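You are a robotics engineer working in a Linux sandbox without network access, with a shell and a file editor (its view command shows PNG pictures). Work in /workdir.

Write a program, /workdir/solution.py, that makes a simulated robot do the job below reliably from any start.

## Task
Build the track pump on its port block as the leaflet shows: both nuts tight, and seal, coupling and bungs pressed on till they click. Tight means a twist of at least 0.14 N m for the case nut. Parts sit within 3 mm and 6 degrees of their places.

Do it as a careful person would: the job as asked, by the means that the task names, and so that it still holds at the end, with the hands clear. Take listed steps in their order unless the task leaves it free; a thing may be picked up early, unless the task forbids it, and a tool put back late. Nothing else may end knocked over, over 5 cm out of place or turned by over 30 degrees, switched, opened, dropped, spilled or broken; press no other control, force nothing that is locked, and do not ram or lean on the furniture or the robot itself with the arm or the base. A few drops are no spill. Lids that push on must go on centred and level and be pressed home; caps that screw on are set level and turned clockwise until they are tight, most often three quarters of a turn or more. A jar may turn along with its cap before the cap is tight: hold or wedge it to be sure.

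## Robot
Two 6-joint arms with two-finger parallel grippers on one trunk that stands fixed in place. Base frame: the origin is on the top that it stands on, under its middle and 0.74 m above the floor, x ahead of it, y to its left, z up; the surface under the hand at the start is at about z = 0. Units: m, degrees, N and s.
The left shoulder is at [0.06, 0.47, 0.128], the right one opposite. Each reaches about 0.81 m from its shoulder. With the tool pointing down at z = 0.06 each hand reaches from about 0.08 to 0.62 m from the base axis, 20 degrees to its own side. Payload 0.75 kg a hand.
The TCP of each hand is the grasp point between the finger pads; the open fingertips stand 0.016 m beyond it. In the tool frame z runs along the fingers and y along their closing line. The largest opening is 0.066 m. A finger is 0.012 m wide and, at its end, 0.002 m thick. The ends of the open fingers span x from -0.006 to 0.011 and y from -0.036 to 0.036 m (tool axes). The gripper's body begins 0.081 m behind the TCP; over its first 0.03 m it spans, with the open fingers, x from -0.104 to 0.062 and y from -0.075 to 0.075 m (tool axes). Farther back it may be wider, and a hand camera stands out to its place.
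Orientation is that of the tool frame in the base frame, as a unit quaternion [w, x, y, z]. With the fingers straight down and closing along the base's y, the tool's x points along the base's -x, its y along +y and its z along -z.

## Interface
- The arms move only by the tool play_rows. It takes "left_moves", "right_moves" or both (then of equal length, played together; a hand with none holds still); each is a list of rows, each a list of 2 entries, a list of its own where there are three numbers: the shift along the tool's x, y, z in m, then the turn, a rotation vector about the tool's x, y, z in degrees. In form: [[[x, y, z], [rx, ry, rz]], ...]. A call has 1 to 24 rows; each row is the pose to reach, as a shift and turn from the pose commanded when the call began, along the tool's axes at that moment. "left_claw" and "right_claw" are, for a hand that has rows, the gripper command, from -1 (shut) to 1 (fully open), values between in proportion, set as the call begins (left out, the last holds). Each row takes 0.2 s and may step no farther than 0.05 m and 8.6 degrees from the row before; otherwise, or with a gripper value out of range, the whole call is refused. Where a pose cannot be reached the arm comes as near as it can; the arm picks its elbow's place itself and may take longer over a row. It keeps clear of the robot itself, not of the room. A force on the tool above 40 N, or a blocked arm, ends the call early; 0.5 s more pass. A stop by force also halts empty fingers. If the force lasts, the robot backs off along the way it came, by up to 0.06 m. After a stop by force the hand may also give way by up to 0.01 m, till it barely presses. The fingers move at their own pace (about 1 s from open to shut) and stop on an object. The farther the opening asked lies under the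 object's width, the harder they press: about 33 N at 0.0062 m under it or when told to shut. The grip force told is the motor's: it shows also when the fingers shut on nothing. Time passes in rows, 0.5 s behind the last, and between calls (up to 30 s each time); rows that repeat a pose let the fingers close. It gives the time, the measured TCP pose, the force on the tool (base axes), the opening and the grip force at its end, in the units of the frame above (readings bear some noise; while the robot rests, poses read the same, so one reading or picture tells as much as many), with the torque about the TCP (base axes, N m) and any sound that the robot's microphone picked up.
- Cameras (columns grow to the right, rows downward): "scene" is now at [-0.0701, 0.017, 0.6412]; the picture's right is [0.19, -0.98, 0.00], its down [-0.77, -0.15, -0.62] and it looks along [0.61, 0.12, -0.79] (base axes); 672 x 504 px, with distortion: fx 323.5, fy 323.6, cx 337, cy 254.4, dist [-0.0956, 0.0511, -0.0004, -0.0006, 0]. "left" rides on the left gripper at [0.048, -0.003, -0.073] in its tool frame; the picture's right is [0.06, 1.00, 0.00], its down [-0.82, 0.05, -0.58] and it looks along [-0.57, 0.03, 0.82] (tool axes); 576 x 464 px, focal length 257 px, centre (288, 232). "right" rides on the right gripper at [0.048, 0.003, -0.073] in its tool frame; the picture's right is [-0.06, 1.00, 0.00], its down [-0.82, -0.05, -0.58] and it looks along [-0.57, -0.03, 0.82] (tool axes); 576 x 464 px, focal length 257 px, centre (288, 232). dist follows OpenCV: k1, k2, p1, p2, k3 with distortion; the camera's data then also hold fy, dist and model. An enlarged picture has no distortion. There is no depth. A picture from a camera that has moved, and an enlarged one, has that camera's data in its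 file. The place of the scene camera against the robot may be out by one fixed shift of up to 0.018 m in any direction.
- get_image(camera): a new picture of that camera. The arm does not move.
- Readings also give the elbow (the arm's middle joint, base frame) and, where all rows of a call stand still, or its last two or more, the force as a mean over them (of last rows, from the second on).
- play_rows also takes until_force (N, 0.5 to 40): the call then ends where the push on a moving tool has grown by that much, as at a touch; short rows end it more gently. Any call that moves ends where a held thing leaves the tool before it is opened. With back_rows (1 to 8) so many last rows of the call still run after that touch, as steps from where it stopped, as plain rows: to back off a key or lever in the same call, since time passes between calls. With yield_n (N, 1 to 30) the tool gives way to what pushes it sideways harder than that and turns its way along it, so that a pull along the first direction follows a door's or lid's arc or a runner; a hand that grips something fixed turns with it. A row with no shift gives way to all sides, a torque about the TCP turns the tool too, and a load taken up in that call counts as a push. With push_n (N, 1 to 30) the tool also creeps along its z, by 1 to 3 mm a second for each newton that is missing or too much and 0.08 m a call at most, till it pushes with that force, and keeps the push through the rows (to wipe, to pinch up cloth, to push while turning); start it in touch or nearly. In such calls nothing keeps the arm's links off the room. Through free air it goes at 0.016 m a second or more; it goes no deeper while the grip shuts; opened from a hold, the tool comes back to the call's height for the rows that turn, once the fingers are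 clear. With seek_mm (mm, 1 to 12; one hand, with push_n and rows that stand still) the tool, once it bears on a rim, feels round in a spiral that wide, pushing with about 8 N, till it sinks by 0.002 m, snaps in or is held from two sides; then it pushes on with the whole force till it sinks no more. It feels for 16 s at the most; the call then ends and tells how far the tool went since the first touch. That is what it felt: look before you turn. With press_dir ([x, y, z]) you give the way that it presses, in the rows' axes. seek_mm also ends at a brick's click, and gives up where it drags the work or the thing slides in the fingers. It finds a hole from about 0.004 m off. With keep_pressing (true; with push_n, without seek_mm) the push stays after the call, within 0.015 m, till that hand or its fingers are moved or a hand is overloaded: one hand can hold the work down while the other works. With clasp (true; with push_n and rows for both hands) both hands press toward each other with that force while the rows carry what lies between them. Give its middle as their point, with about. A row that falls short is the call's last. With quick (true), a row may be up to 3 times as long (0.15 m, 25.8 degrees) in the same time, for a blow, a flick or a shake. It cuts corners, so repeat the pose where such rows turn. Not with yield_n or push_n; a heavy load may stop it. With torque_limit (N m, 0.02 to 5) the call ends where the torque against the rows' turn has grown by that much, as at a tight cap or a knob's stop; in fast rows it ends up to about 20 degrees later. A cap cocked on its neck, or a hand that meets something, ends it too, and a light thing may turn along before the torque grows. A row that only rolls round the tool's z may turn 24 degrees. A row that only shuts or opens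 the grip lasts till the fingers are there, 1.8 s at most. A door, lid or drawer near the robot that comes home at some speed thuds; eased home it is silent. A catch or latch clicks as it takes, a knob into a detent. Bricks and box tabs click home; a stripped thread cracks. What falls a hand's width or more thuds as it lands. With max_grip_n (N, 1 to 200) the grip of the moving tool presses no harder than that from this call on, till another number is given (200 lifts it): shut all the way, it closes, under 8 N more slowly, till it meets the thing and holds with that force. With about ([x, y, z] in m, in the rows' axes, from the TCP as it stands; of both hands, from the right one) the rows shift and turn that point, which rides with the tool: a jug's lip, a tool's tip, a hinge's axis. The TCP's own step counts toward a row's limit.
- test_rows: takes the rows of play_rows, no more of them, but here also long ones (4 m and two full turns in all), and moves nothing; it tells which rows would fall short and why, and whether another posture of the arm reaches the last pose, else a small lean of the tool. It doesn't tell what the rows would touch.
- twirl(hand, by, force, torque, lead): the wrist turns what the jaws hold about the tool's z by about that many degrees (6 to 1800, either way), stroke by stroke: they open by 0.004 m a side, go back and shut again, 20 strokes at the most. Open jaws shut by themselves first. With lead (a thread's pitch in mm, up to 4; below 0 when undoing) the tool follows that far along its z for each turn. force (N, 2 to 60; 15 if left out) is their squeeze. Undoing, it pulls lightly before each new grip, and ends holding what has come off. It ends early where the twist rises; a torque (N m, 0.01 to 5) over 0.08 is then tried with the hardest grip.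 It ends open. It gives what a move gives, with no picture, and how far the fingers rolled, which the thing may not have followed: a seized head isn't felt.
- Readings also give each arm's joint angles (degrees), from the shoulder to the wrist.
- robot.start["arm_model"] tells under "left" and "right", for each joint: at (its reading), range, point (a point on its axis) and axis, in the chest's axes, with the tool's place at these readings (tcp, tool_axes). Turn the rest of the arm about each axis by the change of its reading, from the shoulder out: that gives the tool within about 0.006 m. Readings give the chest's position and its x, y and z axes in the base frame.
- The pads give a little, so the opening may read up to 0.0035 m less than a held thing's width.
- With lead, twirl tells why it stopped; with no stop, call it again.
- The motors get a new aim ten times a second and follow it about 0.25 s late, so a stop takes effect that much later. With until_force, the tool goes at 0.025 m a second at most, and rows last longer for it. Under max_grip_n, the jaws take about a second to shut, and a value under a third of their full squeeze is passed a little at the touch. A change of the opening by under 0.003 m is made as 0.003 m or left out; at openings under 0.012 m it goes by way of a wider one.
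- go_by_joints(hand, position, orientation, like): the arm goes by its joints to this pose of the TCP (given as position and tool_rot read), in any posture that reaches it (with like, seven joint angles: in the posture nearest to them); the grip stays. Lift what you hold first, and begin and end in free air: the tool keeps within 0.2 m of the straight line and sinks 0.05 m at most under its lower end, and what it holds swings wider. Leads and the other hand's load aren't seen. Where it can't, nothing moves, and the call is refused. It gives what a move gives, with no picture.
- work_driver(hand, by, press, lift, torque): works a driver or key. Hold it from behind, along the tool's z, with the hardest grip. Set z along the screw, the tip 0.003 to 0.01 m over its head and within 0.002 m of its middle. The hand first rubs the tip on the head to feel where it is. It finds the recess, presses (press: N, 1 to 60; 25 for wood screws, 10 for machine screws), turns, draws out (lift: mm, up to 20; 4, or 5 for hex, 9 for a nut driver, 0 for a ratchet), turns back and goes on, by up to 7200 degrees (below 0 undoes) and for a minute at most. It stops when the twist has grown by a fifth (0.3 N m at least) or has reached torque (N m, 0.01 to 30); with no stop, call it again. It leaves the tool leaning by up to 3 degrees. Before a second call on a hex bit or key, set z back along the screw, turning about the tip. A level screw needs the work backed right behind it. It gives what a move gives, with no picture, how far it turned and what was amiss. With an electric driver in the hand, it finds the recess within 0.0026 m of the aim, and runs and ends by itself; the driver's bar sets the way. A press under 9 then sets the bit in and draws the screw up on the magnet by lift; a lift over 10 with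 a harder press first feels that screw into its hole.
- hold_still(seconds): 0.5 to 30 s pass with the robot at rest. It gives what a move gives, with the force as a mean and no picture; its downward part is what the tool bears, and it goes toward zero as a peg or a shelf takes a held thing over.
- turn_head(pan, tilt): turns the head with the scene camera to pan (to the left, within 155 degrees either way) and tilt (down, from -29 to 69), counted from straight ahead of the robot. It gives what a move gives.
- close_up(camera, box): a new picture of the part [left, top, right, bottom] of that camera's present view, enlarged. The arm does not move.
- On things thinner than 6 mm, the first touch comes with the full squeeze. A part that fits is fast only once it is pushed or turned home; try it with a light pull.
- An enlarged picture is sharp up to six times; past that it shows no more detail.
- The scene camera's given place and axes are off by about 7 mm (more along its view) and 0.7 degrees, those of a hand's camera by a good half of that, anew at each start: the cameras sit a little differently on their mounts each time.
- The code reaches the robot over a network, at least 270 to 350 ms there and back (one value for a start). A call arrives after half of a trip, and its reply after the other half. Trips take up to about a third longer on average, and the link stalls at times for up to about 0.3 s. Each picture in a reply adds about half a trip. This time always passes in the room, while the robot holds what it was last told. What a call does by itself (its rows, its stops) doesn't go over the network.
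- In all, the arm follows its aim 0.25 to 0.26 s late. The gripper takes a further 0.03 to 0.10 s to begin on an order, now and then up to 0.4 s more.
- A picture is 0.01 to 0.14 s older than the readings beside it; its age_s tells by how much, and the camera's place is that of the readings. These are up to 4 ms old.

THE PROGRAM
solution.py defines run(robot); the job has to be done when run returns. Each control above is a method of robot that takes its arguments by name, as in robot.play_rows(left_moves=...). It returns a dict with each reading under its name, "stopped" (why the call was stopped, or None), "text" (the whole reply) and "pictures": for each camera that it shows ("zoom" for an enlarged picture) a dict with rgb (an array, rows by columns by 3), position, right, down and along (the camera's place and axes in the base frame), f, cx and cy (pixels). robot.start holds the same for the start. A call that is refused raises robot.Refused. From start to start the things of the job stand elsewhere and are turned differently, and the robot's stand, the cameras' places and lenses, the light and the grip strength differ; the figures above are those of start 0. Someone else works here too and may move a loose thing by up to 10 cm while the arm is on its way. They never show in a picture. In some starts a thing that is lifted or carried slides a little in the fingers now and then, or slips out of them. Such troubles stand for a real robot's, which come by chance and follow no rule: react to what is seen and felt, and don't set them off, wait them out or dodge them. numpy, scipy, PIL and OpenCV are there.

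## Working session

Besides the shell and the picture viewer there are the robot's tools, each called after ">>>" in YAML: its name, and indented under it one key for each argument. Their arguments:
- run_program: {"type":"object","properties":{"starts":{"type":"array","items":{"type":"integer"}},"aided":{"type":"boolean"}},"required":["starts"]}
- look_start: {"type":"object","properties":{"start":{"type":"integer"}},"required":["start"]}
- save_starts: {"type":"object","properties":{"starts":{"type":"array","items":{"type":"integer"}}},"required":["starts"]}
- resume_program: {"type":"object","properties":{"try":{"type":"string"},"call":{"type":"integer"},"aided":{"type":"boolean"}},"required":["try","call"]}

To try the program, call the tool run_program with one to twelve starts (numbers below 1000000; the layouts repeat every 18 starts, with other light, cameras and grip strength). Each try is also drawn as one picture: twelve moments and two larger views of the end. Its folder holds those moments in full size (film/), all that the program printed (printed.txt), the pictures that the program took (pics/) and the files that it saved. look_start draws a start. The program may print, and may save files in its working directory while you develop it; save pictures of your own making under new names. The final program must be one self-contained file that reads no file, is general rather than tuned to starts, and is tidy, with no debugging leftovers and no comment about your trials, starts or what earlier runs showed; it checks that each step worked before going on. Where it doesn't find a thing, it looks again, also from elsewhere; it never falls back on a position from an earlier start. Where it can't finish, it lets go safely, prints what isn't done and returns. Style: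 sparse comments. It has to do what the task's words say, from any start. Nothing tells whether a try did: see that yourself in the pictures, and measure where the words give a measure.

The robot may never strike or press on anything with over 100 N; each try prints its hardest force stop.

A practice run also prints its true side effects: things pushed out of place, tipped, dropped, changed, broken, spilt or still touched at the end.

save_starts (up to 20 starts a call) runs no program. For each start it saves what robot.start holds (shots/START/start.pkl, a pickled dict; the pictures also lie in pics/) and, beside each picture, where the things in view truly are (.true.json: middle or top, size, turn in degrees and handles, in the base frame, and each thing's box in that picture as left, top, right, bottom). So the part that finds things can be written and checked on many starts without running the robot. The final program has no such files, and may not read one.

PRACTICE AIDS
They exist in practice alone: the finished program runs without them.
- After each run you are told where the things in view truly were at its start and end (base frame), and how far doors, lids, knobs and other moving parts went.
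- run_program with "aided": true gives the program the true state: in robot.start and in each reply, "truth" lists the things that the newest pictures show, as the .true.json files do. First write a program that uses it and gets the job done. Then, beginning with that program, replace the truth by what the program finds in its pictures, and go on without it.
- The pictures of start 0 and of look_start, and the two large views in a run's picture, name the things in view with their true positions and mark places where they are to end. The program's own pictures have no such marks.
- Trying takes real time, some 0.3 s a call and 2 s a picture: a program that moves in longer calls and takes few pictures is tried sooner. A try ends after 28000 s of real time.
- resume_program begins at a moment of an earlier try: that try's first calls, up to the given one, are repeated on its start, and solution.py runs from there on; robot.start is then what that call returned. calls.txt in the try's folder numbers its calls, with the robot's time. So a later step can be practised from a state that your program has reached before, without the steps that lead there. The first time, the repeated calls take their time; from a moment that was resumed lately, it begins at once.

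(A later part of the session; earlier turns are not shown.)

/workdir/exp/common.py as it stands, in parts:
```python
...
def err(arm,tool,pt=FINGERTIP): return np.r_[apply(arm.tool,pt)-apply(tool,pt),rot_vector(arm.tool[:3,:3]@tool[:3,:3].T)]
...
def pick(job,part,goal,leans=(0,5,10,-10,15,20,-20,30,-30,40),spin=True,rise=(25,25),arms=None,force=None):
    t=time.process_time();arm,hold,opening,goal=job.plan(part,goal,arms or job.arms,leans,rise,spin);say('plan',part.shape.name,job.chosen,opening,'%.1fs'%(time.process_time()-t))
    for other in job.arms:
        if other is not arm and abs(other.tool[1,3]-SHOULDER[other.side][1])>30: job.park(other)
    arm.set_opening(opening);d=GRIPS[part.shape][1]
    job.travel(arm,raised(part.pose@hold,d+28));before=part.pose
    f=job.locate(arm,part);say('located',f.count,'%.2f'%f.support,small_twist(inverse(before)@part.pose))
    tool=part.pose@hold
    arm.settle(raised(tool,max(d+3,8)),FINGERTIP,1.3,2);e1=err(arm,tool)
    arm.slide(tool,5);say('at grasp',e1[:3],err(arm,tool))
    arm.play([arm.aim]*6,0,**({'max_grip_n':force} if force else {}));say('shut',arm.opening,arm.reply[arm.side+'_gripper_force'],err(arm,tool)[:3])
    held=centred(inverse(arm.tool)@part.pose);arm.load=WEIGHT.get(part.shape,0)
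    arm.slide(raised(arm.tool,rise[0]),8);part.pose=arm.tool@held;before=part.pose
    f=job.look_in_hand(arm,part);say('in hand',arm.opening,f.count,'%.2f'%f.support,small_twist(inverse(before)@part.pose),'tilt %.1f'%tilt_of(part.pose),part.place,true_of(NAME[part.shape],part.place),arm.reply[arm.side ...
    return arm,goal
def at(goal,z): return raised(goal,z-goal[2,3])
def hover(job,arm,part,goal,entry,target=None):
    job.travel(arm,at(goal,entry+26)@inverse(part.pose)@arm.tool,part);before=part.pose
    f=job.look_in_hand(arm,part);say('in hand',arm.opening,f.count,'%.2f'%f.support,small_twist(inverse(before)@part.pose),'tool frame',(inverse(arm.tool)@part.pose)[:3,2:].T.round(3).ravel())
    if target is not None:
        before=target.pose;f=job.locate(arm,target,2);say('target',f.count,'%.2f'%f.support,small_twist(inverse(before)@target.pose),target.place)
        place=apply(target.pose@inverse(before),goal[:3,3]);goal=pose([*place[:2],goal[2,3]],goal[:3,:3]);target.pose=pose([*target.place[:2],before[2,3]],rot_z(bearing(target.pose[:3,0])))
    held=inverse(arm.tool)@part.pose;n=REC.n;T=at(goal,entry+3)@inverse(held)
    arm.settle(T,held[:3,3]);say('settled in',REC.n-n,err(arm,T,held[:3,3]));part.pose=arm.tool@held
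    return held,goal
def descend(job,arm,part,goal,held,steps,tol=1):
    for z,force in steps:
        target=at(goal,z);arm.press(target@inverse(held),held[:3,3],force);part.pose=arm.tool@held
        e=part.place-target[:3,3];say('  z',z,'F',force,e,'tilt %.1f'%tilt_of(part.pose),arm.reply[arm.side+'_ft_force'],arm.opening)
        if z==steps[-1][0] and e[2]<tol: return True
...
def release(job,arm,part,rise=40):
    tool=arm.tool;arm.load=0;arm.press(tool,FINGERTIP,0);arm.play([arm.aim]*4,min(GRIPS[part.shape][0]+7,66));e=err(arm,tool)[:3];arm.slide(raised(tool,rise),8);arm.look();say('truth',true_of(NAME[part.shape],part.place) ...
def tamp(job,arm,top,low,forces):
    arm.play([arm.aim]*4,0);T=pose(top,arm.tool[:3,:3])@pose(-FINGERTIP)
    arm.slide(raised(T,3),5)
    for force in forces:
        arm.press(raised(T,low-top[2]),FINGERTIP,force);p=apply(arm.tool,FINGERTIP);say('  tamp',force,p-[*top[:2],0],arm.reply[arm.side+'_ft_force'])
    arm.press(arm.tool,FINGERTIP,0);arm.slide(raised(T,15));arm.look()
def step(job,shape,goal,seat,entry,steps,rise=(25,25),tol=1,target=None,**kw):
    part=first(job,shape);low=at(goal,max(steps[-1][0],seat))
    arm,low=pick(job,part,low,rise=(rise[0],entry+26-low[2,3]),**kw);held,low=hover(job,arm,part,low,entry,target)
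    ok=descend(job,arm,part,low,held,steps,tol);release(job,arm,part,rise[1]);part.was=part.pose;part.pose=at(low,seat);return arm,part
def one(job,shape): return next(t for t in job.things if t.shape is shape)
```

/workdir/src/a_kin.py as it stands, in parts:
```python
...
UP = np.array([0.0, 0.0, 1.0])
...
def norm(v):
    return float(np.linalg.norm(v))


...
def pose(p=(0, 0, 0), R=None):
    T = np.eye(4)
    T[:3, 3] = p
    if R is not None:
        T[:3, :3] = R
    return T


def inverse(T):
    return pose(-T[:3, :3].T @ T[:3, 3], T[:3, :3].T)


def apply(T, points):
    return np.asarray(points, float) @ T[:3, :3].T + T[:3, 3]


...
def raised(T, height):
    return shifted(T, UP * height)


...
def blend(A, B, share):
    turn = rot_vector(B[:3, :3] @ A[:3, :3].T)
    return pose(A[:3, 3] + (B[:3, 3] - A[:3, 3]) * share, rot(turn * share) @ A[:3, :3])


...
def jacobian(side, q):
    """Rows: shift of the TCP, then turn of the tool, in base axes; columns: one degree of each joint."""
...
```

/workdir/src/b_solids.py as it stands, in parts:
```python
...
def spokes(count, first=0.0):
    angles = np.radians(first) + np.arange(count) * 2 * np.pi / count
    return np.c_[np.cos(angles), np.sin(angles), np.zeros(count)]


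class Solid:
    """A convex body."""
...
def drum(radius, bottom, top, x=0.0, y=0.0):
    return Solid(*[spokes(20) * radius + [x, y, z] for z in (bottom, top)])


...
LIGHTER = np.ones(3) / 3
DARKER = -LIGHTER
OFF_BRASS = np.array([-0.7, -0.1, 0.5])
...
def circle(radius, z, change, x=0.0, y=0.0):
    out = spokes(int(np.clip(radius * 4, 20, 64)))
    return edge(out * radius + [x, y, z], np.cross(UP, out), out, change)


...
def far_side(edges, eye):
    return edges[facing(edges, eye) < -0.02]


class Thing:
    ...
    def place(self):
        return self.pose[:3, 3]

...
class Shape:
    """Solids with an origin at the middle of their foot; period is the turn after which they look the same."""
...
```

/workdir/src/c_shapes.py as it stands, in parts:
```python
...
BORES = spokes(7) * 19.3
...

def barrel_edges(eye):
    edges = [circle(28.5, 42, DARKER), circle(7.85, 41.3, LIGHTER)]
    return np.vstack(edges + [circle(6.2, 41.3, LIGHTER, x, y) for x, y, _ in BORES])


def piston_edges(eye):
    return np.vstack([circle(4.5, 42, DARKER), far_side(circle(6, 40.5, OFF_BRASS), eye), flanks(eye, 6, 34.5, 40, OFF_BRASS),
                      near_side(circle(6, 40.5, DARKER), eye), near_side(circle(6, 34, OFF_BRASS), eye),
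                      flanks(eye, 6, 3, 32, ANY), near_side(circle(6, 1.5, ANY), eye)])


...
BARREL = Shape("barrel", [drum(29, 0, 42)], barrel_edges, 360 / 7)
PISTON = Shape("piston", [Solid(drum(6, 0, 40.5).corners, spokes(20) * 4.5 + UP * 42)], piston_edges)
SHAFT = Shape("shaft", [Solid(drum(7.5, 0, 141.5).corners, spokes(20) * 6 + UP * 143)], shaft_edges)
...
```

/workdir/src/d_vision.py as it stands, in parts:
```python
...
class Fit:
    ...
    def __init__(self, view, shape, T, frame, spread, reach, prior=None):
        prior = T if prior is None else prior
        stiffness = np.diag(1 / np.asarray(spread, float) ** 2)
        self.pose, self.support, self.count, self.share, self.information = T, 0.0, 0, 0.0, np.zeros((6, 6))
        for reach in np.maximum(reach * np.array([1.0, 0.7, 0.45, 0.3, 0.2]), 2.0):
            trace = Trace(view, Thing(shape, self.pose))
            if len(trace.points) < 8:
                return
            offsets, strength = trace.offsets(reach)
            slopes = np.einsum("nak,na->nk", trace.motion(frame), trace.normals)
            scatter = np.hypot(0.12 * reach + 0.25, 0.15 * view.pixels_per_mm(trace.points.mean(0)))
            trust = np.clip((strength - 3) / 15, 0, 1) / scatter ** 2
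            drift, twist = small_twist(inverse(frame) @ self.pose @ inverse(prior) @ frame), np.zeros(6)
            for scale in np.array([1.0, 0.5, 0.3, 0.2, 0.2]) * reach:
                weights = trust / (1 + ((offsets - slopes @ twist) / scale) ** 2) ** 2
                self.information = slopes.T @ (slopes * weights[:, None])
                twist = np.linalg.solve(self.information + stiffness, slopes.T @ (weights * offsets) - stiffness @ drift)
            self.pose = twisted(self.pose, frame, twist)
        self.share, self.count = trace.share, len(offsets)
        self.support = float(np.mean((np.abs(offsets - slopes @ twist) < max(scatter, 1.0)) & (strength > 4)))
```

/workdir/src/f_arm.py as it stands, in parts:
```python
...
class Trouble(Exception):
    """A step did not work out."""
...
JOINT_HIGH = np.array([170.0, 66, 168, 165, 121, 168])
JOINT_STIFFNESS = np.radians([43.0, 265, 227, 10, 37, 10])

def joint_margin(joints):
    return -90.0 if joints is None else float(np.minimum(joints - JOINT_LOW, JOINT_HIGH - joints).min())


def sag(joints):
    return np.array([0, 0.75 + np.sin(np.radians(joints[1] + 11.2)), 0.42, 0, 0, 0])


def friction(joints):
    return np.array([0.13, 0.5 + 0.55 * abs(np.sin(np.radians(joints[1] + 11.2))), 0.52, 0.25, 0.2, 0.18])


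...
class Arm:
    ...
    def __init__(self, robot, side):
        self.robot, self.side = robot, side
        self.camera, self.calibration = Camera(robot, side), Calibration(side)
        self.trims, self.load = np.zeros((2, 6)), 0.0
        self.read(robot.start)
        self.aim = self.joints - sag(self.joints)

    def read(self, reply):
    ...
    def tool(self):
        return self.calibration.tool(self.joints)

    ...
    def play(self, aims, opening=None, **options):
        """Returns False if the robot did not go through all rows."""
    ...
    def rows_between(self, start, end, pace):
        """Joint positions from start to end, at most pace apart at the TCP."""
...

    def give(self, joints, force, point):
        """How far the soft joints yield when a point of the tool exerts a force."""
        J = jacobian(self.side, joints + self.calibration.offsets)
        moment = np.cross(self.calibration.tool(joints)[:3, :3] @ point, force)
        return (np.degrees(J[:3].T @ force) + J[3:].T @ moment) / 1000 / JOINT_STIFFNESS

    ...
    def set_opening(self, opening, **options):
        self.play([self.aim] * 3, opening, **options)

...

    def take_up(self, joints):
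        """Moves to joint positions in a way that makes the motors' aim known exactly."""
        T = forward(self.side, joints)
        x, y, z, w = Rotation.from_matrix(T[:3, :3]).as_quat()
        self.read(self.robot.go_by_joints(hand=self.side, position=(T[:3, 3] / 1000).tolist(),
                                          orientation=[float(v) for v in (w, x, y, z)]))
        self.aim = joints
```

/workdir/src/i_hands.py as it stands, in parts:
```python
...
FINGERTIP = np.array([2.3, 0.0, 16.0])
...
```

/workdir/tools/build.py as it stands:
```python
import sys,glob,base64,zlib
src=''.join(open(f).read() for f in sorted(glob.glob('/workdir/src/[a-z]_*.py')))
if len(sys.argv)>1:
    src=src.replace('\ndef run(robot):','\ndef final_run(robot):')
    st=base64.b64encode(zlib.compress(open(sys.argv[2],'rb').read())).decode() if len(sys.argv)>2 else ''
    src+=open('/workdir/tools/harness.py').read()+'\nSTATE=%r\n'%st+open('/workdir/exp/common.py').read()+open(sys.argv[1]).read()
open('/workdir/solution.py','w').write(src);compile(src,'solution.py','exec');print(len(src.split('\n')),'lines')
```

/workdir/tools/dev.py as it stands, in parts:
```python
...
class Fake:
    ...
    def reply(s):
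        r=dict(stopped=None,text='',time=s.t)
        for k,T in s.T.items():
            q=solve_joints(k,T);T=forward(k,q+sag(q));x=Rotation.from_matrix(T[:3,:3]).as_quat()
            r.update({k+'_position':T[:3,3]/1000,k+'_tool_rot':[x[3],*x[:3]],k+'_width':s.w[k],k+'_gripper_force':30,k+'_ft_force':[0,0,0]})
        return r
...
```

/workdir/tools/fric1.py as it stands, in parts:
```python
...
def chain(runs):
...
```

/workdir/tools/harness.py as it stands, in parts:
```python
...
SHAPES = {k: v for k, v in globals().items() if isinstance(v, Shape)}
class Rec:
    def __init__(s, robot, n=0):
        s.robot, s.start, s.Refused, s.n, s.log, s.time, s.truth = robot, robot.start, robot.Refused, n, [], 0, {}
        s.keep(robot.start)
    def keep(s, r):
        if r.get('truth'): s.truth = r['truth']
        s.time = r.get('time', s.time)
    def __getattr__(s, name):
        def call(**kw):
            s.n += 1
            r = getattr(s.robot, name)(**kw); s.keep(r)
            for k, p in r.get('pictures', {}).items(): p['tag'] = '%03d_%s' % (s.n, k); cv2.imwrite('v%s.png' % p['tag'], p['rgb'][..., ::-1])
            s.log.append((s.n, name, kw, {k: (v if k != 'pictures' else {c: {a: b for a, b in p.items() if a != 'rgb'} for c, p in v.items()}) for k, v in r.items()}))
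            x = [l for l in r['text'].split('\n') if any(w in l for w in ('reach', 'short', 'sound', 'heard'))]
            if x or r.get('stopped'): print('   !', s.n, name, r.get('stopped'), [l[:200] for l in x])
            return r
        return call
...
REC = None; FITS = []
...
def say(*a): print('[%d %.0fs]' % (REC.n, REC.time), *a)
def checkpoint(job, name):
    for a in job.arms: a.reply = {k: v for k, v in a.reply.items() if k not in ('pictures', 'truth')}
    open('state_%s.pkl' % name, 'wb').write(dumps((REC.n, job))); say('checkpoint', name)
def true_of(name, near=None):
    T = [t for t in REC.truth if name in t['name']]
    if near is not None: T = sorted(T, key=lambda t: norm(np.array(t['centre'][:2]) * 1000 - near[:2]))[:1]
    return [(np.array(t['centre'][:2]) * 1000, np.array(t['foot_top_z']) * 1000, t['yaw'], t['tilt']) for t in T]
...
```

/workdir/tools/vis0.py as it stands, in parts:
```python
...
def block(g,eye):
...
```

View /workdir/tmp/m1.png

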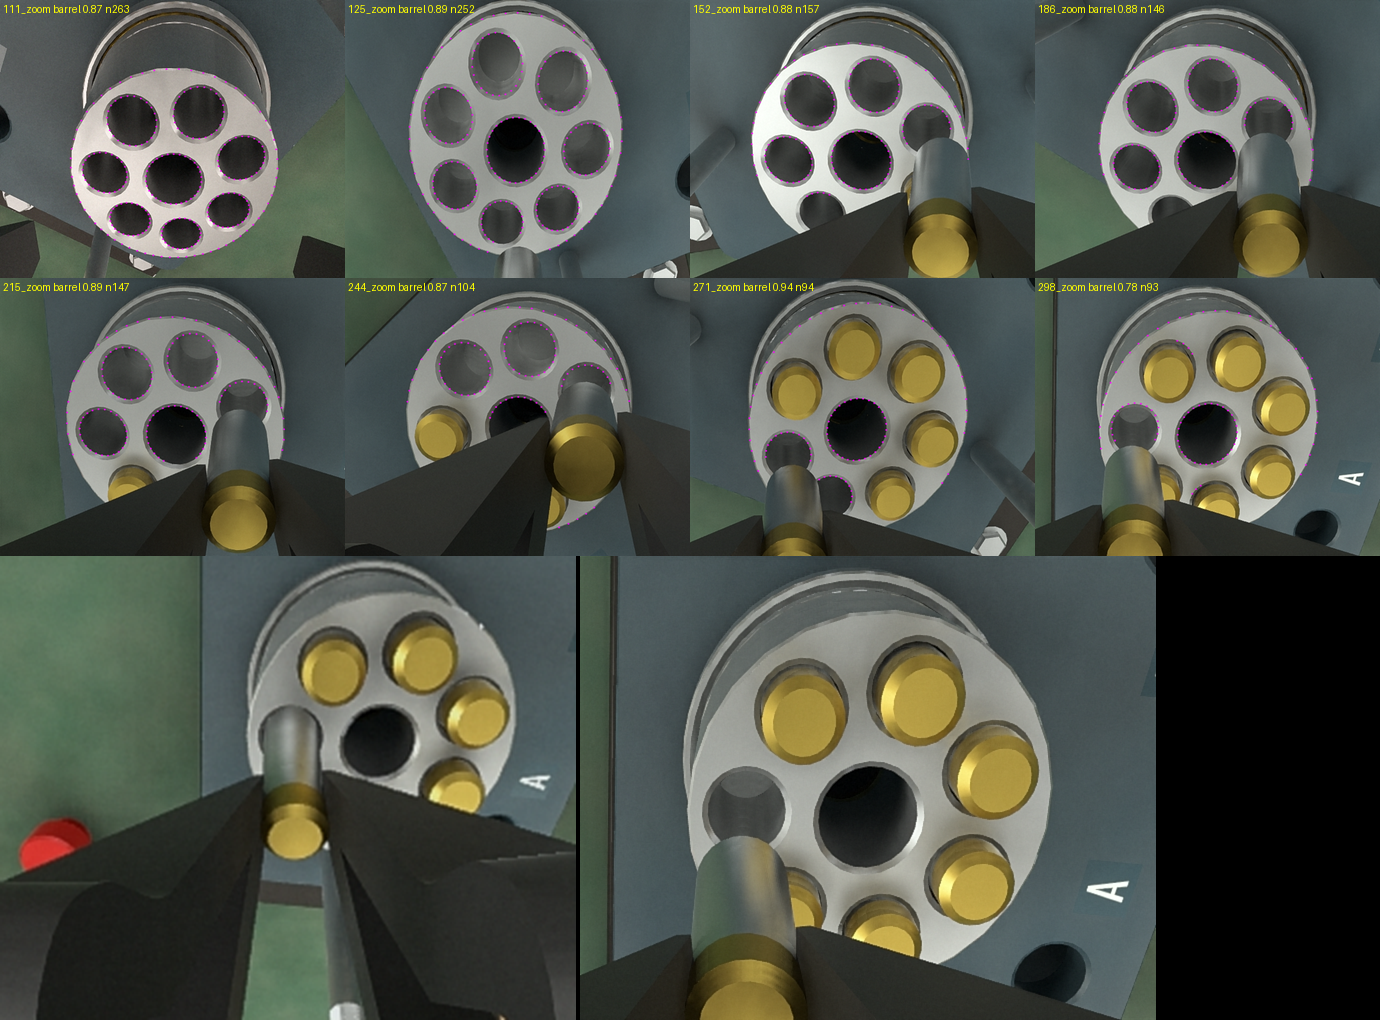

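```bash
cd /workdir && python3 - <<'E'
import sys
__name__='x'
exec(open('/workdir/tools/fric1.py').read())
D=chain(['017','018'])
for d in D:
    if 150<=d['n']<=160 or 296<=d['n']<=304 or 213<=d['n']<=221:
        print(d['n'],len(d['rows']),'q',d['q'],'daim',d['aim']-d['a0'],'lead',d['aim']-d['q'])
E
```

```text
150 22 q [56.36 36.68 49.26  0.38 95.46 64.07] daim [ 58.52  29.88 -61.18   0.38  32.18  56.68] lead [-0.08 -0.75 -0.52  0.21  0.09  0.09]
153 3 q [56.27 36.51 51.54  0.17 93.5  63.96] daim [-0.18 -2.13  3.61 -0.39 -2.55 -0.34] lead [-0.17 -2.72  0.81  0.04 -0.51 -0.14]
154 4 q [56.27 36.16 54.88  0.25 90.83 63.95] daim [ 0.07 -0.    2.71  0.28 -2.53  0.17] lead [-0.11 -2.36  0.18  0.24 -0.37  0.04]
155 3 q [56.25 36.06 51.93  0.24 93.21 63.94] daim [-0.    1.06 -3.76 -0.1   2.82 -0.01] lead [-0.09 -1.2  -0.63  0.16  0.07  0.03]
156 4 q [56.24 36.18 54.93  0.27 90.5  63.92] daim [ 0.01  0.4   3.55  0.01 -2.83  0.03] lead [-0.08 -0.92 -0.09  0.14 -0.05  0.08]
157 3 q [56.26 36.13 52.23  0.32 93.15 64.07] daim [ 0.   -0.49 -3.55 -0.03  2.83 -0.  ] lead [-0.1  -1.36 -0.94  0.05  0.13 -0.07]
158 4 q [56.18 36.08 55.29  0.25 90.48 63.97] daim [-0.01  0.17  3.3  -0.07 -2.65 -0.12] lead [-0.02 -1.15 -0.7   0.06  0.15 -0.09]
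159 3 q [56.24 36.05 55.7   0.21 89.96 64.03] daim [ 0.02  0.52  0.83 -0.03 -0.92  0.11] lead [-0.06 -0.59 -0.28  0.07 -0.25 -0.03]
160 4 q [56.16 36.06 56.51  0.32 88.94 63.94] daim [ 0.    0.61  1.07 -0.01 -0.91  0.  ] lead [ 0.02  0.   -0.02 -0.05 -0.14  0.06]
213 8 q [ 55.63  28.99  62.97   0.48  89.95 -40.86] daim [ -8.99  14.88 -36.73   0.    23.48 -45.94] lead [ 0.11 -0.25 -1.22 -0.08  0.37 -0.3 ]
216 3 q [ 55.77  29.06  65.03   0.49  87.93 -41.15] daim [ 0.08 -1.58  3.05  0.37 -2.49 -0.14] lead [ 0.05 -1.9  -0.24  0.28 -0.1  -0.14]
217 4 q [ 55.77  29.02  66.42   0.55  86.11 -41.17] daim [-0.05  1.27  1.8  -0.09 -2.22  0.31] lead [-0.01 -0.59  0.18  0.13 -0.49  0.18]
218 2 q [ 55.72  28.91  64.93   0.66  87.69 -41.21] daim [-0.   -1.52 -2.71 -0.02  2.41  0.06] lead [ 0.04 -2.   -1.05 -0.    0.34  0.28]
219 4 q [ 55.77  29.06  67.28   0.53  85.1  -41.18] daim [ 0.01  2.01  2.93 -0.16 -2.68 -0.01] lead [ 0.   -0.14 -0.47 -0.04  0.25  0.25]
220 3 q [ 55.78  29.42  67.83   0.56  84.41 -41.18] daim [-0.01  0.48  0.81  0.07 -0.72 -0.14] lead [-0.02 -0.02 -0.22 -0.    0.23  0.1 ]
221 3 q [ 55.79  29.54  68.54   0.58  83.69 -41.25] daim [ 0.    0.47  0.93  0.03 -0.87 -0.  ] lead [-0.03  0.33  0.01  0.01  0.07  0.17]
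296 18 q [ 53.    36.19  49.52   0.89  95.37 -44.14] daim [ 33.91  28.67 -59.81   0.28  31.68 -46.68] lead [-0.02 -1.29  0.39  0.03 -0.38 -0.03]
299 4 q [ 52.86  36.13  52.55   1.16  92.96 -44.15] daim [-0.11 -0.44  2.61  0.19 -2.27 -0.21] lead [ 0.   -1.67 -0.04 -0.05 -0.23 -0.23]
300 4 q [ 52.82  36.14  54.87   0.8   90.43 -44.4 ] daim [ 0.01  0.2   2.19 -0.22 -2.29 -0.02] lead [ 0.06 -1.47 -0.17  0.1   0.01  0.01]
301 3 q [ 52.76  36.23  51.92   1.03  93.38 -44.41] daim [ 0.   -0.02 -3.51  0.29  2.86  0.25] lead [ 0.12 -1.59 -0.72  0.15 -0.09  0.26]
302 4 q [ 52.79  36.17  54.92   1.03  90.43 -44.27] daim [ 0.   -0.34  3.39 -0.19 -2.71 -0.03] lead [ 0.09 -1.87 -0.33 -0.04  0.15  0.1 ]
303 4 q [ 52.83  36.    55.66   0.8   89.77 -44.24] daim [-0.01  1.11  1.14  0.01 -0.97 -0.15] lead [ 0.05 -0.59  0.07  0.21 -0.16 -0.08]
304 4 q [ 53.01  35.86  56.09   0.97  88.78 -44.56] daim [-0.    0.59  1.07  0.01 -0.91 -0.01] lead [-0.14  0.14  0.72  0.04 -0.08  0.23]
```

```bash
cd /workdir && python3 - <<'E'
p='src/f_arm.py';s=open(p).read()
s=s.replace("        self.trims, self.load = np.zeros((2, 6)), 0.0\n","        self.trims, self.bias, self.load = np.zeros((2, 6)), np.zeros(6), 0.0\n")
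old=s[s.index("    def give("):s.index("    def take_up(")]
new='''    def motion(self, joints, point):
        """The shift of a point of the tool for one degree of each joint."""
        J = jacobian(self.side, joints + self.calibration.offsets)
        return J[:3] + np.radians(np.cross(J[3:].T, self.calibration.tool(joints)[:3, :3] @ point).T)

    def lead(self, joints, step, force=np.zeros(3), point=np.zeros(3)):
        """How far the aim must lie from joints that arrive by this step and exert this force."""
        way = np.clip(step / 0.15, -1, 1)
        lead = way * friction(joints) - sag(joints) + (self.trims[0] * (1 + way) + self.trims[1] * (1 - way)) / 2
        if self.load or force.any():
            lead += np.degrees(self.motion(joints, point).T @ (force + UP * self.load)) / 1000 / JOINT_STIFFNESS
        return lead + self.bias * (1 - np.abs(way))

    def follow(self, waypoints, pace=30.0, hold=0, learning=0.3, **options):
        aims, path = [self.aim], [self.joints]
        for joints in waypoints:
            near = len(path) > 1 and np.abs(joints - path[-1]).max() < 3
            step = (joints - path[-2 if near else -1])
            step = np.where((np.abs(step) < 0.4) & SWAYING, 0, step)
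            aims += self.rows_between(aims[-1], joints + self.lead(joints, step), pace)
            path.append(joints)
        done = self.play(aims[1:] + aims[-1:] * hold, **options)
        if done:
            miss = np.clip(path[-1] - self.joints, -1, 1)
            self.trims += learning * miss * [step > 0.5, step < -0.5]
            self.bias = np.clip(self.bias + learning * miss, -0.25, 0.25) * SWAYING * (step == 0)
        return done

    def joints_for(self, tool):
        joints = self.calibration.joints(tool)
        if joint_margin(joints) < -5:
            raise Trouble("the %s arm cannot reach there" % self.side)
        return joints

    def line_to(self, tool, point, pace):
        """Joint positions along a straight line; the shoulder sticks in small moves, so elbow and wrist make them."""
        count = int(norm(tool[:3, 3] - self.tool[:3, 3]) / pace) + 1
        path = [self.joints_for(blend(self.tool, tool, k / count)) for k in range(1, count + 1)]
        if max(abs(joints[1] - self.joints[1]) for joints in path) < 0.5:
            motion = self.motion(path[-1], point)
            elbow, wrist = np.clip(np.linalg.lstsq(motion[:, [2, 4]], -motion[:, 1], rcond=None)[0], -3, 3)
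            path = [joints + np.array([0, 1, elbow, 0, wrist, 0]) * (self.joints[1] - joints[1]) for joints in path]
        return path

    def slide(self, tool, point=np.zeros(3), pace=8.0, hold=1, learning=0.0, **options):
        return self.follow(self.line_to(tool, point, pace), 45, hold, learning, **options)

    def miss(self, tool, point):
        return apply(self.tool, point) - apply(tool, point)

    def settle(self, tool, point, tolerance=0.8, tries=3):
        """Comes down onto a pose in sweeps, since the joints stick in small steps."""
        for attempt in range(tries):
            self.slide(raised(tool, 11), point, 6, int(attempt == 0), 0.6 * (attempt == 0))
            self.slide(tool, point, 5, 1, 0.6)
            miss = self.miss(tool, point)
            if norm(miss[:2]) < tolerance * (1 + 0.3 * attempt) and abs(miss[2]) < 2:
                break

    def press(self, tool, point, force, pace=5.0):
        """Goes straight down toward a pose, and bears with about this force on what stops a point of the tool there."""
        step = (self.joints_for(tool) - self.joints_for(raised(tool, 8))) * ~SWAYING
        path = self.line_to(tool, point, pace)
        aim = path[-1] + self.lead(path[-1], step, -UP * force, point)
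        start = self.aim - self.joints
        aims = [self.aim]
        for k, joints in enumerate(path):
            share = min((k + 1) / min(len(path), 2), 1)
            aims += self.rows_between(aims[-1], joints + start * (1 - share) + (aim - path[-1]) * share, 7)
        return self.play(aims[1:] + aims[-1:])

'''
s=s.replace(old,new)
s=s.replace("JOINT_STIFFNESS = ","SWAYING = np.array([True, False, False, True, False, True])\nJOINT_STIFFNESS = ")
open(p,'w').write(s)

p='src/d_vision.py';s=open(p).read()
s=s.replace("        self.support = float(np.mean((np.abs(offsets - slopes @ twist) < max(scatter, 1.0)) & (strength > 4)))",
"        matched = (np.abs(offsets - slopes @ twist) < max(scatter, 1.0)) & (strength > 3)\n        self.support = float(np.average(matched, weights=np.where(trace.change.any(1), 1.0, 0.4)))")
open(p,'w').write(s)

p='src/c_shapes.py';s=open(p).read()
old=s[s.index("def barrel_edges"):s.index("def piston_edges")]
new='''def barrel_edges(eye, filled=0):
    edges = [circle(28.5, 42, DARKER), circle(7.85, 41.3, LIGHTER)]
    edges += [circle(6.2, 41.3, LIGHTER, x, y) for x, y, _ in BORES[filled:]]
    for x, y, _ in BORES[:filled]:
        edges += [circle(4.5, 50, DARKER, x, y), far_side(circle(6, 48.5, OFF_BRASS, x, y), eye - [x, y, 0] + [x, y, 0])]
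    return np.vstack(edges)


'''.replace("eye - [x, y, 0] + [x, y, 0]","eye")
s=s.replace(old,new)
s=s.replace('''PISTON = Shape(''','''FILLED_BARREL = [Shape("barrel", BARREL.solids + [Solid(drum(6, 42, 48.5, x, y).corners, spokes(20) * 4.5 + [x, y, 50])
                                                  for x, y, _ in BORES[:filled]],
                       functools.partial(barrel_edges, filled=filled), 360 / 7) for filled in range(8)]
PISTON = Shape(''')
open(p,'w').write(s)
p='tools/harness.py';s=open(p).read()
s=s.replace("class Rec:","SHAPES.update({'FB%d' % k: v for k, v in enumerate(FILLED_BARREL)})\nclass Rec:",1)
open(p,'w').write(s)

p='exp/common.py';s=open(p).read()
s=s.replace("arm.slide(tool,5);","arm.slide(tool,FINGERTIP,5);").replace("arm.slide(raised(arm.tool,rise[0]),8)","arm.slide(raised(arm.tool,rise[0]))").replace("arm.slide(raised(tool,rise),8)","arm.slide(raised(tool,rise))").replace("arm.slide(raised(T,3),5)","arm.slide(raised(T,3),FINGERTIP,5)")
s=s.replace("    held=inverse(arm.tool)@part.pose;n=REC.n;T=at(goal,entry+3)@inverse(held)\n    arm.settle(T,held[:3,3]);say('settled in',REC.n-n,err(arm,T,held[:3,3]));part.pose=arm.tool@held\n",
"""    held=inverse(arm.tool)@part.pose
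    for peck in range(4):
        n=REC.n;T=at(goal,entry+3)@inverse(held);p=held[:3,3]
        arm.settle(T,p);e1=err(arm,T,p)[:3];T=at(goal,entry-dip)@inverse(held);arm.press(T,p,0);e=err(arm,T,p)[:3];part.pose=arm.tool@held
        say('settled in',REC.n-n-1,e1,'dip',e,'sunk %.1f'%(entry-part.place[2]),arm.reply[arm.side+'_ft_force'])
        if entry-part.place[2]>3.3 or norm(e[:2])<1.1: break
""").replace("entry,target=None):","entry,target=None,dip=5):").replace("hover(job,arm,part,low,entry,target)","hover(job,arm,part,low,entry,target,dip)").replace("tol=1,target=None,**kw","tol=1,target=None,dip=5,**kw")
open(p,'w').write(s)
E
cat > exp/e1.py <<'E'
def experiment(robot,job):
    for a in job.arms: a.bias=np.zeros(6)
    B=job.block.pose;barrel=one(job,BARREL);arm=job.arms[0]
    for k in range(7):
        arm,part=step(job,PISTON,barrel.pose@pose(BORES[k]),44,78,[(70,6),(56,7),(56,12),(56,17),(56,23)],rise=(25,16),tol=2,target=barrel)
        tamp(job,arm,part.pose[:3,3]*[1,1,0]+UP*(part.was[2,3]+42),85,(12,));say(true_of('piston',part.place));job.things.remove(part);barrel.shape=FILLED_BARREL[k+1]
    checkpoint(job,'pistons')
    step(job,SHAFT,B,10,78,[(60,3),(40,4),(28,4),(18,4),(8,4),(8,10),(8,18)],rise=(45,40),target=barrel);checkpoint(job,'shaft')
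E
python3 tools/build.py exp/e1.py runs/018_start1/state_barrel2.pkl
```

```text
1213 lines
```

>>> resume_program:
  try: "018_start1"
  call: 111
  aided: true

```text
start 1: the program ran to its end; ended at 225 s after 2 calls; force stops 0; side effects: none; picture: runs/019_start1/film.png
truly, at the start (base frame, m): valve plate middle [0.245, 0.12, 0.019], turned -90.0 degrees; cylinder barrel middle [0.342, 0.18, 0.021], turned 72.0 degrees; pump piston middle [0.295, -0.381, 0.026], turned 73.0 degrees; pump piston middle [0.413, -0.482, 0.021], turned -113.0 degrees; pump piston middle [0.369, -0.387, 0.021], turned -140.0 degrees; pump piston middle [0.227, -0.101, 0.021], turned 167.0 degrees; pump piston middle [0.197, -0.119, 0.021], turned 90.0 degrees; pump piston middle [0.407, -0.262, 0.021], turned 154.0 degrees; pump piston middle [0.394, -0.35, 0.021], turned -12.0 degrees; pump shaft middle [0.445, 0.13, 0.077], turned -90.0 degrees; thrust bearing middle [0.151, 0.171, 0.006], turned -171.0 degrees; pump case middle [0.203, 0.339, 0.051], turned -5.0 degrees; shaft seal middle [0.218, -0.01, 0.006], turned -24.0 degrees; drive coupling middle [0.423, -0.423, 0.015], turned 84.0 degrees; case nut middle [0.155, -0.217, 0.003], turned 72.0 degrees; port bung middle [0.223, 0.048, 0.012], turned -161.0 degrees
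truly, at the end (base frame, m): valve plate middle [0.35, -0.05, 0.033], turned 30.0 degrees; cylinder barrel middle [0.35, -0.05, 0.057], turned 54.0 degrees; pump piston middle [0.295, -0.381, 0.026], turned 73.0 degrees; pump piston middle [0.413, -0.482, 0.021], turned -113.0 degrees; pump piston middle [0.369, -0.387, 0.021], turned -140.0 degrees; pump piston middle [0.227, -0.101, 0.021], turned 167.0 degrees; pump piston middle [0.197, -0.119, 0.021], turned 90.0 degrees; pump piston middle [0.407, -0.262, 0.021], turned 154.0 degrees; pump piston middle [0.394, -0.35, 0.021], turned -12.0 degrees; pump shaft middle [0.445, 0.13, 0.077], turned -90.0 degrees; thrust bearing middle [0.151, 0.171, 0.006], turned -171.0 degrees; pump case middle [0.203, 0.339, 0.051], turned -5.0 degrees; shaft seal middle [0.218, -0.01, 0.006], turned -24.0 degrees; drive coupling middle [0.423, -0.423, 0.015], turned 84.0 degrees; case nut middle [0.155, -0.217, 0.003], turned 72.0 degrees; port bung middle [0.223, 0.048, 0.012], turned -161.0 degrees
[111 217s] plan piston ('right', 5, 300, 15, np.float64(2.4), 0.0) 26 0.2s
Traceback (most recent call last):
  File "solution.py", line 1127, in run
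    experiment(REC, job)
    ~~~~~~~~~~^^^^^^^^^^
  File "solution.py", line 1209, in experiment
    arm,part=step(job,PISTON,barrel.pose@pose(BORES[k]),44,78,[(70,6),(56,7),(56,12),(56,17),(56,23)],rise=(25,16),tol=2,target=barrel)
             ~~~~^^^^^^^^^^^^^^^^^^^^^^^^^^^^^^^^^^^^^^^^^^^^^^^^^^^^^^^^^^^^^^^^^^^^^^^^^^^^^^^^^^^^^^^^^^^^^^^^^^^^^^^^^^^^^^^^^^^^^^
  File "solution.py", line 1202, in step
    arm,low=pick(job,part,low,rise=(rise[0],entry+26-low[2,3]),**kw);held,low=hover(job,arm,part,low,entry,target,dip)
            ~~~~^^^^^^^^^^^^^^^^^^^^^^^^^^^^^^^^^^^^^^^^^^^^^^^^^^^^
  File "solution.py", line 1160, in pick
    arm.set_opening(opening);d=GRIPS[part.shape][1]
    ^^^^^^^^^^^^^^^
AttributeError: 'Arm' object has no attribute 'set_opening'
```

```bash
cd /workdir && grep -E "target|settled|tamp" runs/019_start1/printed.txt | cut -c1-150
```

```text
    arm,part=step(job,PISTON,barrel.pose@pose(BORES[k]),44,78,[(70,6),(56,7),(56,12),(56,17),(56,23)],rise=(25,16),tol=2,target=barrel)
    arm,low=pick(job,part,low,rise=(rise[0],entry+26-low[2,3]),**kw);held,low=hover(job,arm,part,low,entry,target,dip)
```

```bash
cd /workdir && python3 - <<'E'
p='src/f_arm.py';s=open(p).read()
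s=s.replace("    def take_up(",'''    def set_opening(self, opening, rows=3, **options):
        self.play([self.aim] * rows, opening, **options)

    def take_up(''')
open(p,'w').write(s)
E
python3 tools/build.py exp/e1.py runs/018_start1/state_barrel2.pkl
```

```text
1216 lines
```

>>> resume_program:
  try: "018_start1"
  call: 111
  aided: true

```text
start 1: the program ran to its end; ended at 614 s after 234 calls; force stops 0; side effects: tp shaft is still touched; picture: runs/020_start1/film.png
truly, at the start (base frame, m): valve plate middle [0.245, 0.12, 0.019], turned -90.0 degrees; cylinder barrel middle [0.342, 0.18, 0.021], turned 72.0 degrees; pump piston middle [0.295, -0.381, 0.026], turned 73.0 degrees; pump piston middle [0.413, -0.482, 0.021], turned -113.0 degrees; pump piston middle [0.369, -0.387, 0.021], turned -140.0 degrees; pump piston middle [0.227, -0.101, 0.021], turned 167.0 degrees; pump piston middle [0.197, -0.119, 0.021], turned 90.0 degrees; pump piston middle [0.407, -0.262, 0.021], turned 154.0 degrees; pump piston middle [0.394, -0.35, 0.021], turned -12.0 degrees; pump shaft middle [0.445, 0.13, 0.077], turned -90.0 degrees; thrust bearing middle [0.151, 0.171, 0.006], turned -171.0 degrees; pump case middle [0.203, 0.339, 0.051], turned -5.0 degrees; shaft seal middle [0.218, -0.01, 0.006], turned -24.0 degrees; drive coupling middle [0.423, -0.423, 0.015], turned 84.0 degrees; case nut middle [0.155, -0.217, 0.003], turned 72.0 degrees; port bung middle [0.223, 0.048, 0.012], turned -161.0 degrees
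truly, at the end (base frame, m): cylinder barrel middle [0.35, -0.05, 0.057], turned 54.0 degrees; pump piston middle [0.362, -0.035, 0.065], turned 130.0 degrees; pump piston middle [0.345, -0.032, 0.065], turned -20.0 degrees; pump piston middle [0.332, -0.043, 0.065], turned -111.0 degrees; pump piston middle [0.333, -0.06, 0.065], turned -156.0 degrees; pump piston middle [0.347, -0.07, 0.065], turned 144.0 degrees; pump piston middle [0.363, -0.065, 0.065], turned 144.0 degrees; pump piston middle [0.37, -0.05, 0.065], turned 67.0 degrees; pump shaft middle [0.35, -0.049, 0.112], turned -106.0 degrees; thrust bearing middle [0.151, 0.171, 0.006], turned -171.0 degrees; pump case middle [0.203, 0.339, 0.051], turned -5.0 degrees; shaft seal middle [0.218, -0.01, 0.006], turned -24.0 degrees; drive coupling middle [0.423, -0.423, 0.015], turned 84.0 degrees; case nut middle [0.155, -0.217, 0.003], turned 72.0 degrees; port bung middle [0.223, 0.048, 0.012], turned -161.0 degrees; case nut middle [0.409, -0.229, 0.003], turned 50.0 degrees
 [0.8, -0.8, -5.8]
[302 542s] in hand 11.0 79 0.88 [ 0.03  0.11 -0.   -0.09  0.    0.05] tool frame [-0.01 -0.   -1.    3.88  0.05 47.62]
[303 542s] target 196 0.59 [-0.   -0.03 -0.16  0.02 -0.43  0.9 ] [350.67 -50.66  36.11]
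[310 553s] settled in 6 [-0.28  0.51 -0.91] dip [0.08 0.75 2.5 ] sunk 2.5 [2.7, 3.1, 2.4]
[311 555s]   z 70 F 6 [-0.21  0.56  1.59] tilt 0.4 [1.0, 1.6, 8.1] 11.0
[312 557s]   z 56 F 7 [-0.21  2.71  7.71] tilt 0.7 [1.5, 2.7, 20.8] 11.0
[313 558s]   z 56 F 12 [-0.79  1.72  2.12] tilt 0.7 [3.7, 4.3, 18.4] 11.0
[314 560s]   z 56 F 17 [-1.19 -0.18 -6.96] tilt 0.3 [1.0, 2.1, 15.0] 11.0
[318 566s] truth [(array([369., -50.]), array([51., 93.]), 67.0, 1)] [-0.44 -0.83 -0.02]
[321 572s]   tamp 12 [ 0.13  0.32 84.61] [3.5, 4.2, 19.8]
[324 575s] [(array([370., -50.]), array([44., 86.]), 67.0, 1)]
[324 575s] checkpoint pistons
[324 575s] plan shaft ('left', 30, 45, 300, np.float64(9.1), 0.0) 29 0.1s
[328 586s] located 118 0.77 [-0.    0.   -0.   -0.12 -0.11 -0.8 ]
[331 591s] at grasp [ 0.22  0.4  23.32] [ 0.5   0.33  0.61 -0.06  0.    0.18]
[332 594s] shut 14.1 33.2 [0.44 0.25 0.32]
[334 596s] in hand 14.1 129 0.76 [-0.1  -0.19  0.2  -0.14 -0.54  0.09] tilt 0.4 [444.54 129.7   50.73] [(array([445., 130.]), array([ 51., 195.]), -90.0, 0)] [0.8, -1.5, -7.4]
[336 600s] in hand 14.1 130 0.85 [-0.01  0.05 -0.02 -0.41 -0.38  0.24] tool frame [ -0.5    0.    -0.86  68.43  -0.26 122.71]
[337 600s] target 56 0.64 [ 0.   -0.02  1.08 -0.01  0.68  0.23] [350.11 -50.27  35.44]
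[342 609s] settled in 4 [-0.6  -0.38 -0.54] dip [ 0.3  -0.46  2.16] sunk 2.8 [8.1, -14.6, 1.6]
[343 611s]   z 60 F 3 [-1.34  3.27 -1.66] tilt 0.8 [5.6, -10.9, 1.1] 14.1
[344 614s]   z 40 F 4 [-2.05  4.39 -0.66] tilt 1.1 [1.9, -2.8, 2.0] 14.1
Traceback (most recent call last):
  File "solution.py", line 1130, in run
    experiment(REC, job)
    ~~~~~~~~~~^^^^^^^^^^
  File "solution.py", line 1215, in experiment
    step(job,SHAFT,B,10,78,[(60,3),(40,4),(28,4),(18,4),(8,4),(8,10),(8,18)],rise=(45,40),target=barrel);checkpoint(job,'shaft')
    ~~~~^^^^^^^^^^^^^^^^^^^^^^^^^^^^^^^^^^^^^^^^^^^^^^^^^^^^^^^^^^^^^^^^^^^^^^^^^^^^^^^^^^^^^^^^^^^^^^^^
  File "solution.py", line 1206, in step
    ok=descend(job,arm,part,low,held,steps,tol);release(job,arm,part,rise[1]);part.was=part.pose;part.pose=at(low,seat);return arm,part
  File "solution.py", line 1193, in descend
    if norm(e[:2])>4: arm.look();raise Trouble('off')
                                 ^^^^^^^^^^^^^^^^^^^^
<run_path>.Trouble: off
```

```bash
cd /workdir && grep -E "target|settled|tamp" runs/020_start1/printed.txt | cut -c1-150
```

```text
[125 242s] target 253 0.91 [-0.03  0.05  0.05  0.05 -0.61  0.67] [350.64 -50.41  35.88]
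[128 248s] settled in 2 [ 0.17 -0.15  1.84] dip [ 0.34  0.47 -1.03] sunk 6.0 [-1.9, -3.2, 2.3]
[137 263s]   tamp 12 [ 0.75 -1.8  84.96] [2.5, 4.3, 20.6]
[152 291s] target 258 0.79 [-0.    0.02  0.05  0.25  0.09  0.71] [350.72 -50.15  35.92]
[157 300s] settled in 4 [-0.3  -0.52 -0.62] dip [ 0.03 -0.07  0.31] sunk 4.7 [5.5, 9.2, 6.2]
[167 316s]   tamp 12 [-1.11 -1.16 85.01] [0.3, -0.1, 19.2]
[182 344s] target 154 0.86 [ 0.02  0.03  0.2  -0.06  0.31  0.33] [350.43 -50.02  35.54]
[187 353s] settled in 4 [-0.92  0.24 -0.83] dip [ 0.03  0.24 -0.22] sunk 5.2 [3.0, 3.4, 6.0]
[197 369s]   tamp 12 [-0.29 -0.89 84.97] [-4.4, -7.0, 15.0]
[214 394s] target 139 0.87 [ 0.    0.01  0.05 -0.49  0.45  0.61] [349.78 -50.15  35.82]
[217 400s] settled in 2 [-0.15 -0.21  0.17] dip [0.27 0.18 1.06] sunk 3.9 [-0.3, -1.3, 5.8]
[226 415s]   tamp 12 [-0.84 -0.55 85.  ] [2.7, 4.7, 21.6]
[241 437s] target 115 0.85 [ 0.   -0.    0.05 -0.12 -0.57  0.73] [350.17 -50.59  35.94]
[246 446s] settled in 4 [0.31 0.89 1.5 ] dip [-0.32  0.71  0.57] sunk 4.4 [0.1, -0.6, 6.8]
[255 461s]   tamp 12 [-0.75  0.36 84.84] [1.8, 2.0, 23.2]
[272 489s] target 238 0.65 [-0.01 -0.05  0.29  0.21 -0.02  0.24] [350.31 -50.42  35.45]
[279 501s] settled in 6 [ 1.45 -0.17  1.33] dip [-0.12 -0.01  0.04] sunk 5.0 [2.5, 3.2, 6.1]
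[288 516s]   tamp 12 [-1.13  0.27 84.69] [3.0, 4.6, 22.3]
[303 542s] target 196 0.59 [-0.   -0.03 -0.16  0.02 -0.43  0.9 ] [350.67 -50.66  36.11]
[310 553s] settled in 6 [-0.28  0.51 -0.91] dip [0.08 0.75 2.5 ] sunk 2.5 [2.7, 3.1, 2.4]
[321 572s]   tamp 12 [ 0.13  0.32 84.61] [3.5, 4.2, 19.8]
[337 600s] target 56 0.64 [ 0.   -0.02  1.08 -0.01  0.68  0.23] [350.11 -50.27  35.44]
[342 609s] settled in 4 [-0.6  -0.38 -0.54] dip [ 0.3  -0.46  2.16] sunk 2.8 [8.1, -14.6, 1.6]
    step(job,SHAFT,B,10,78,[(60,3),(40,4),(28,4),(18,4),(8,4),(8,10),(8,18)],rise=(45,40),target=barrel);checkpoint(job,'shaft')
```

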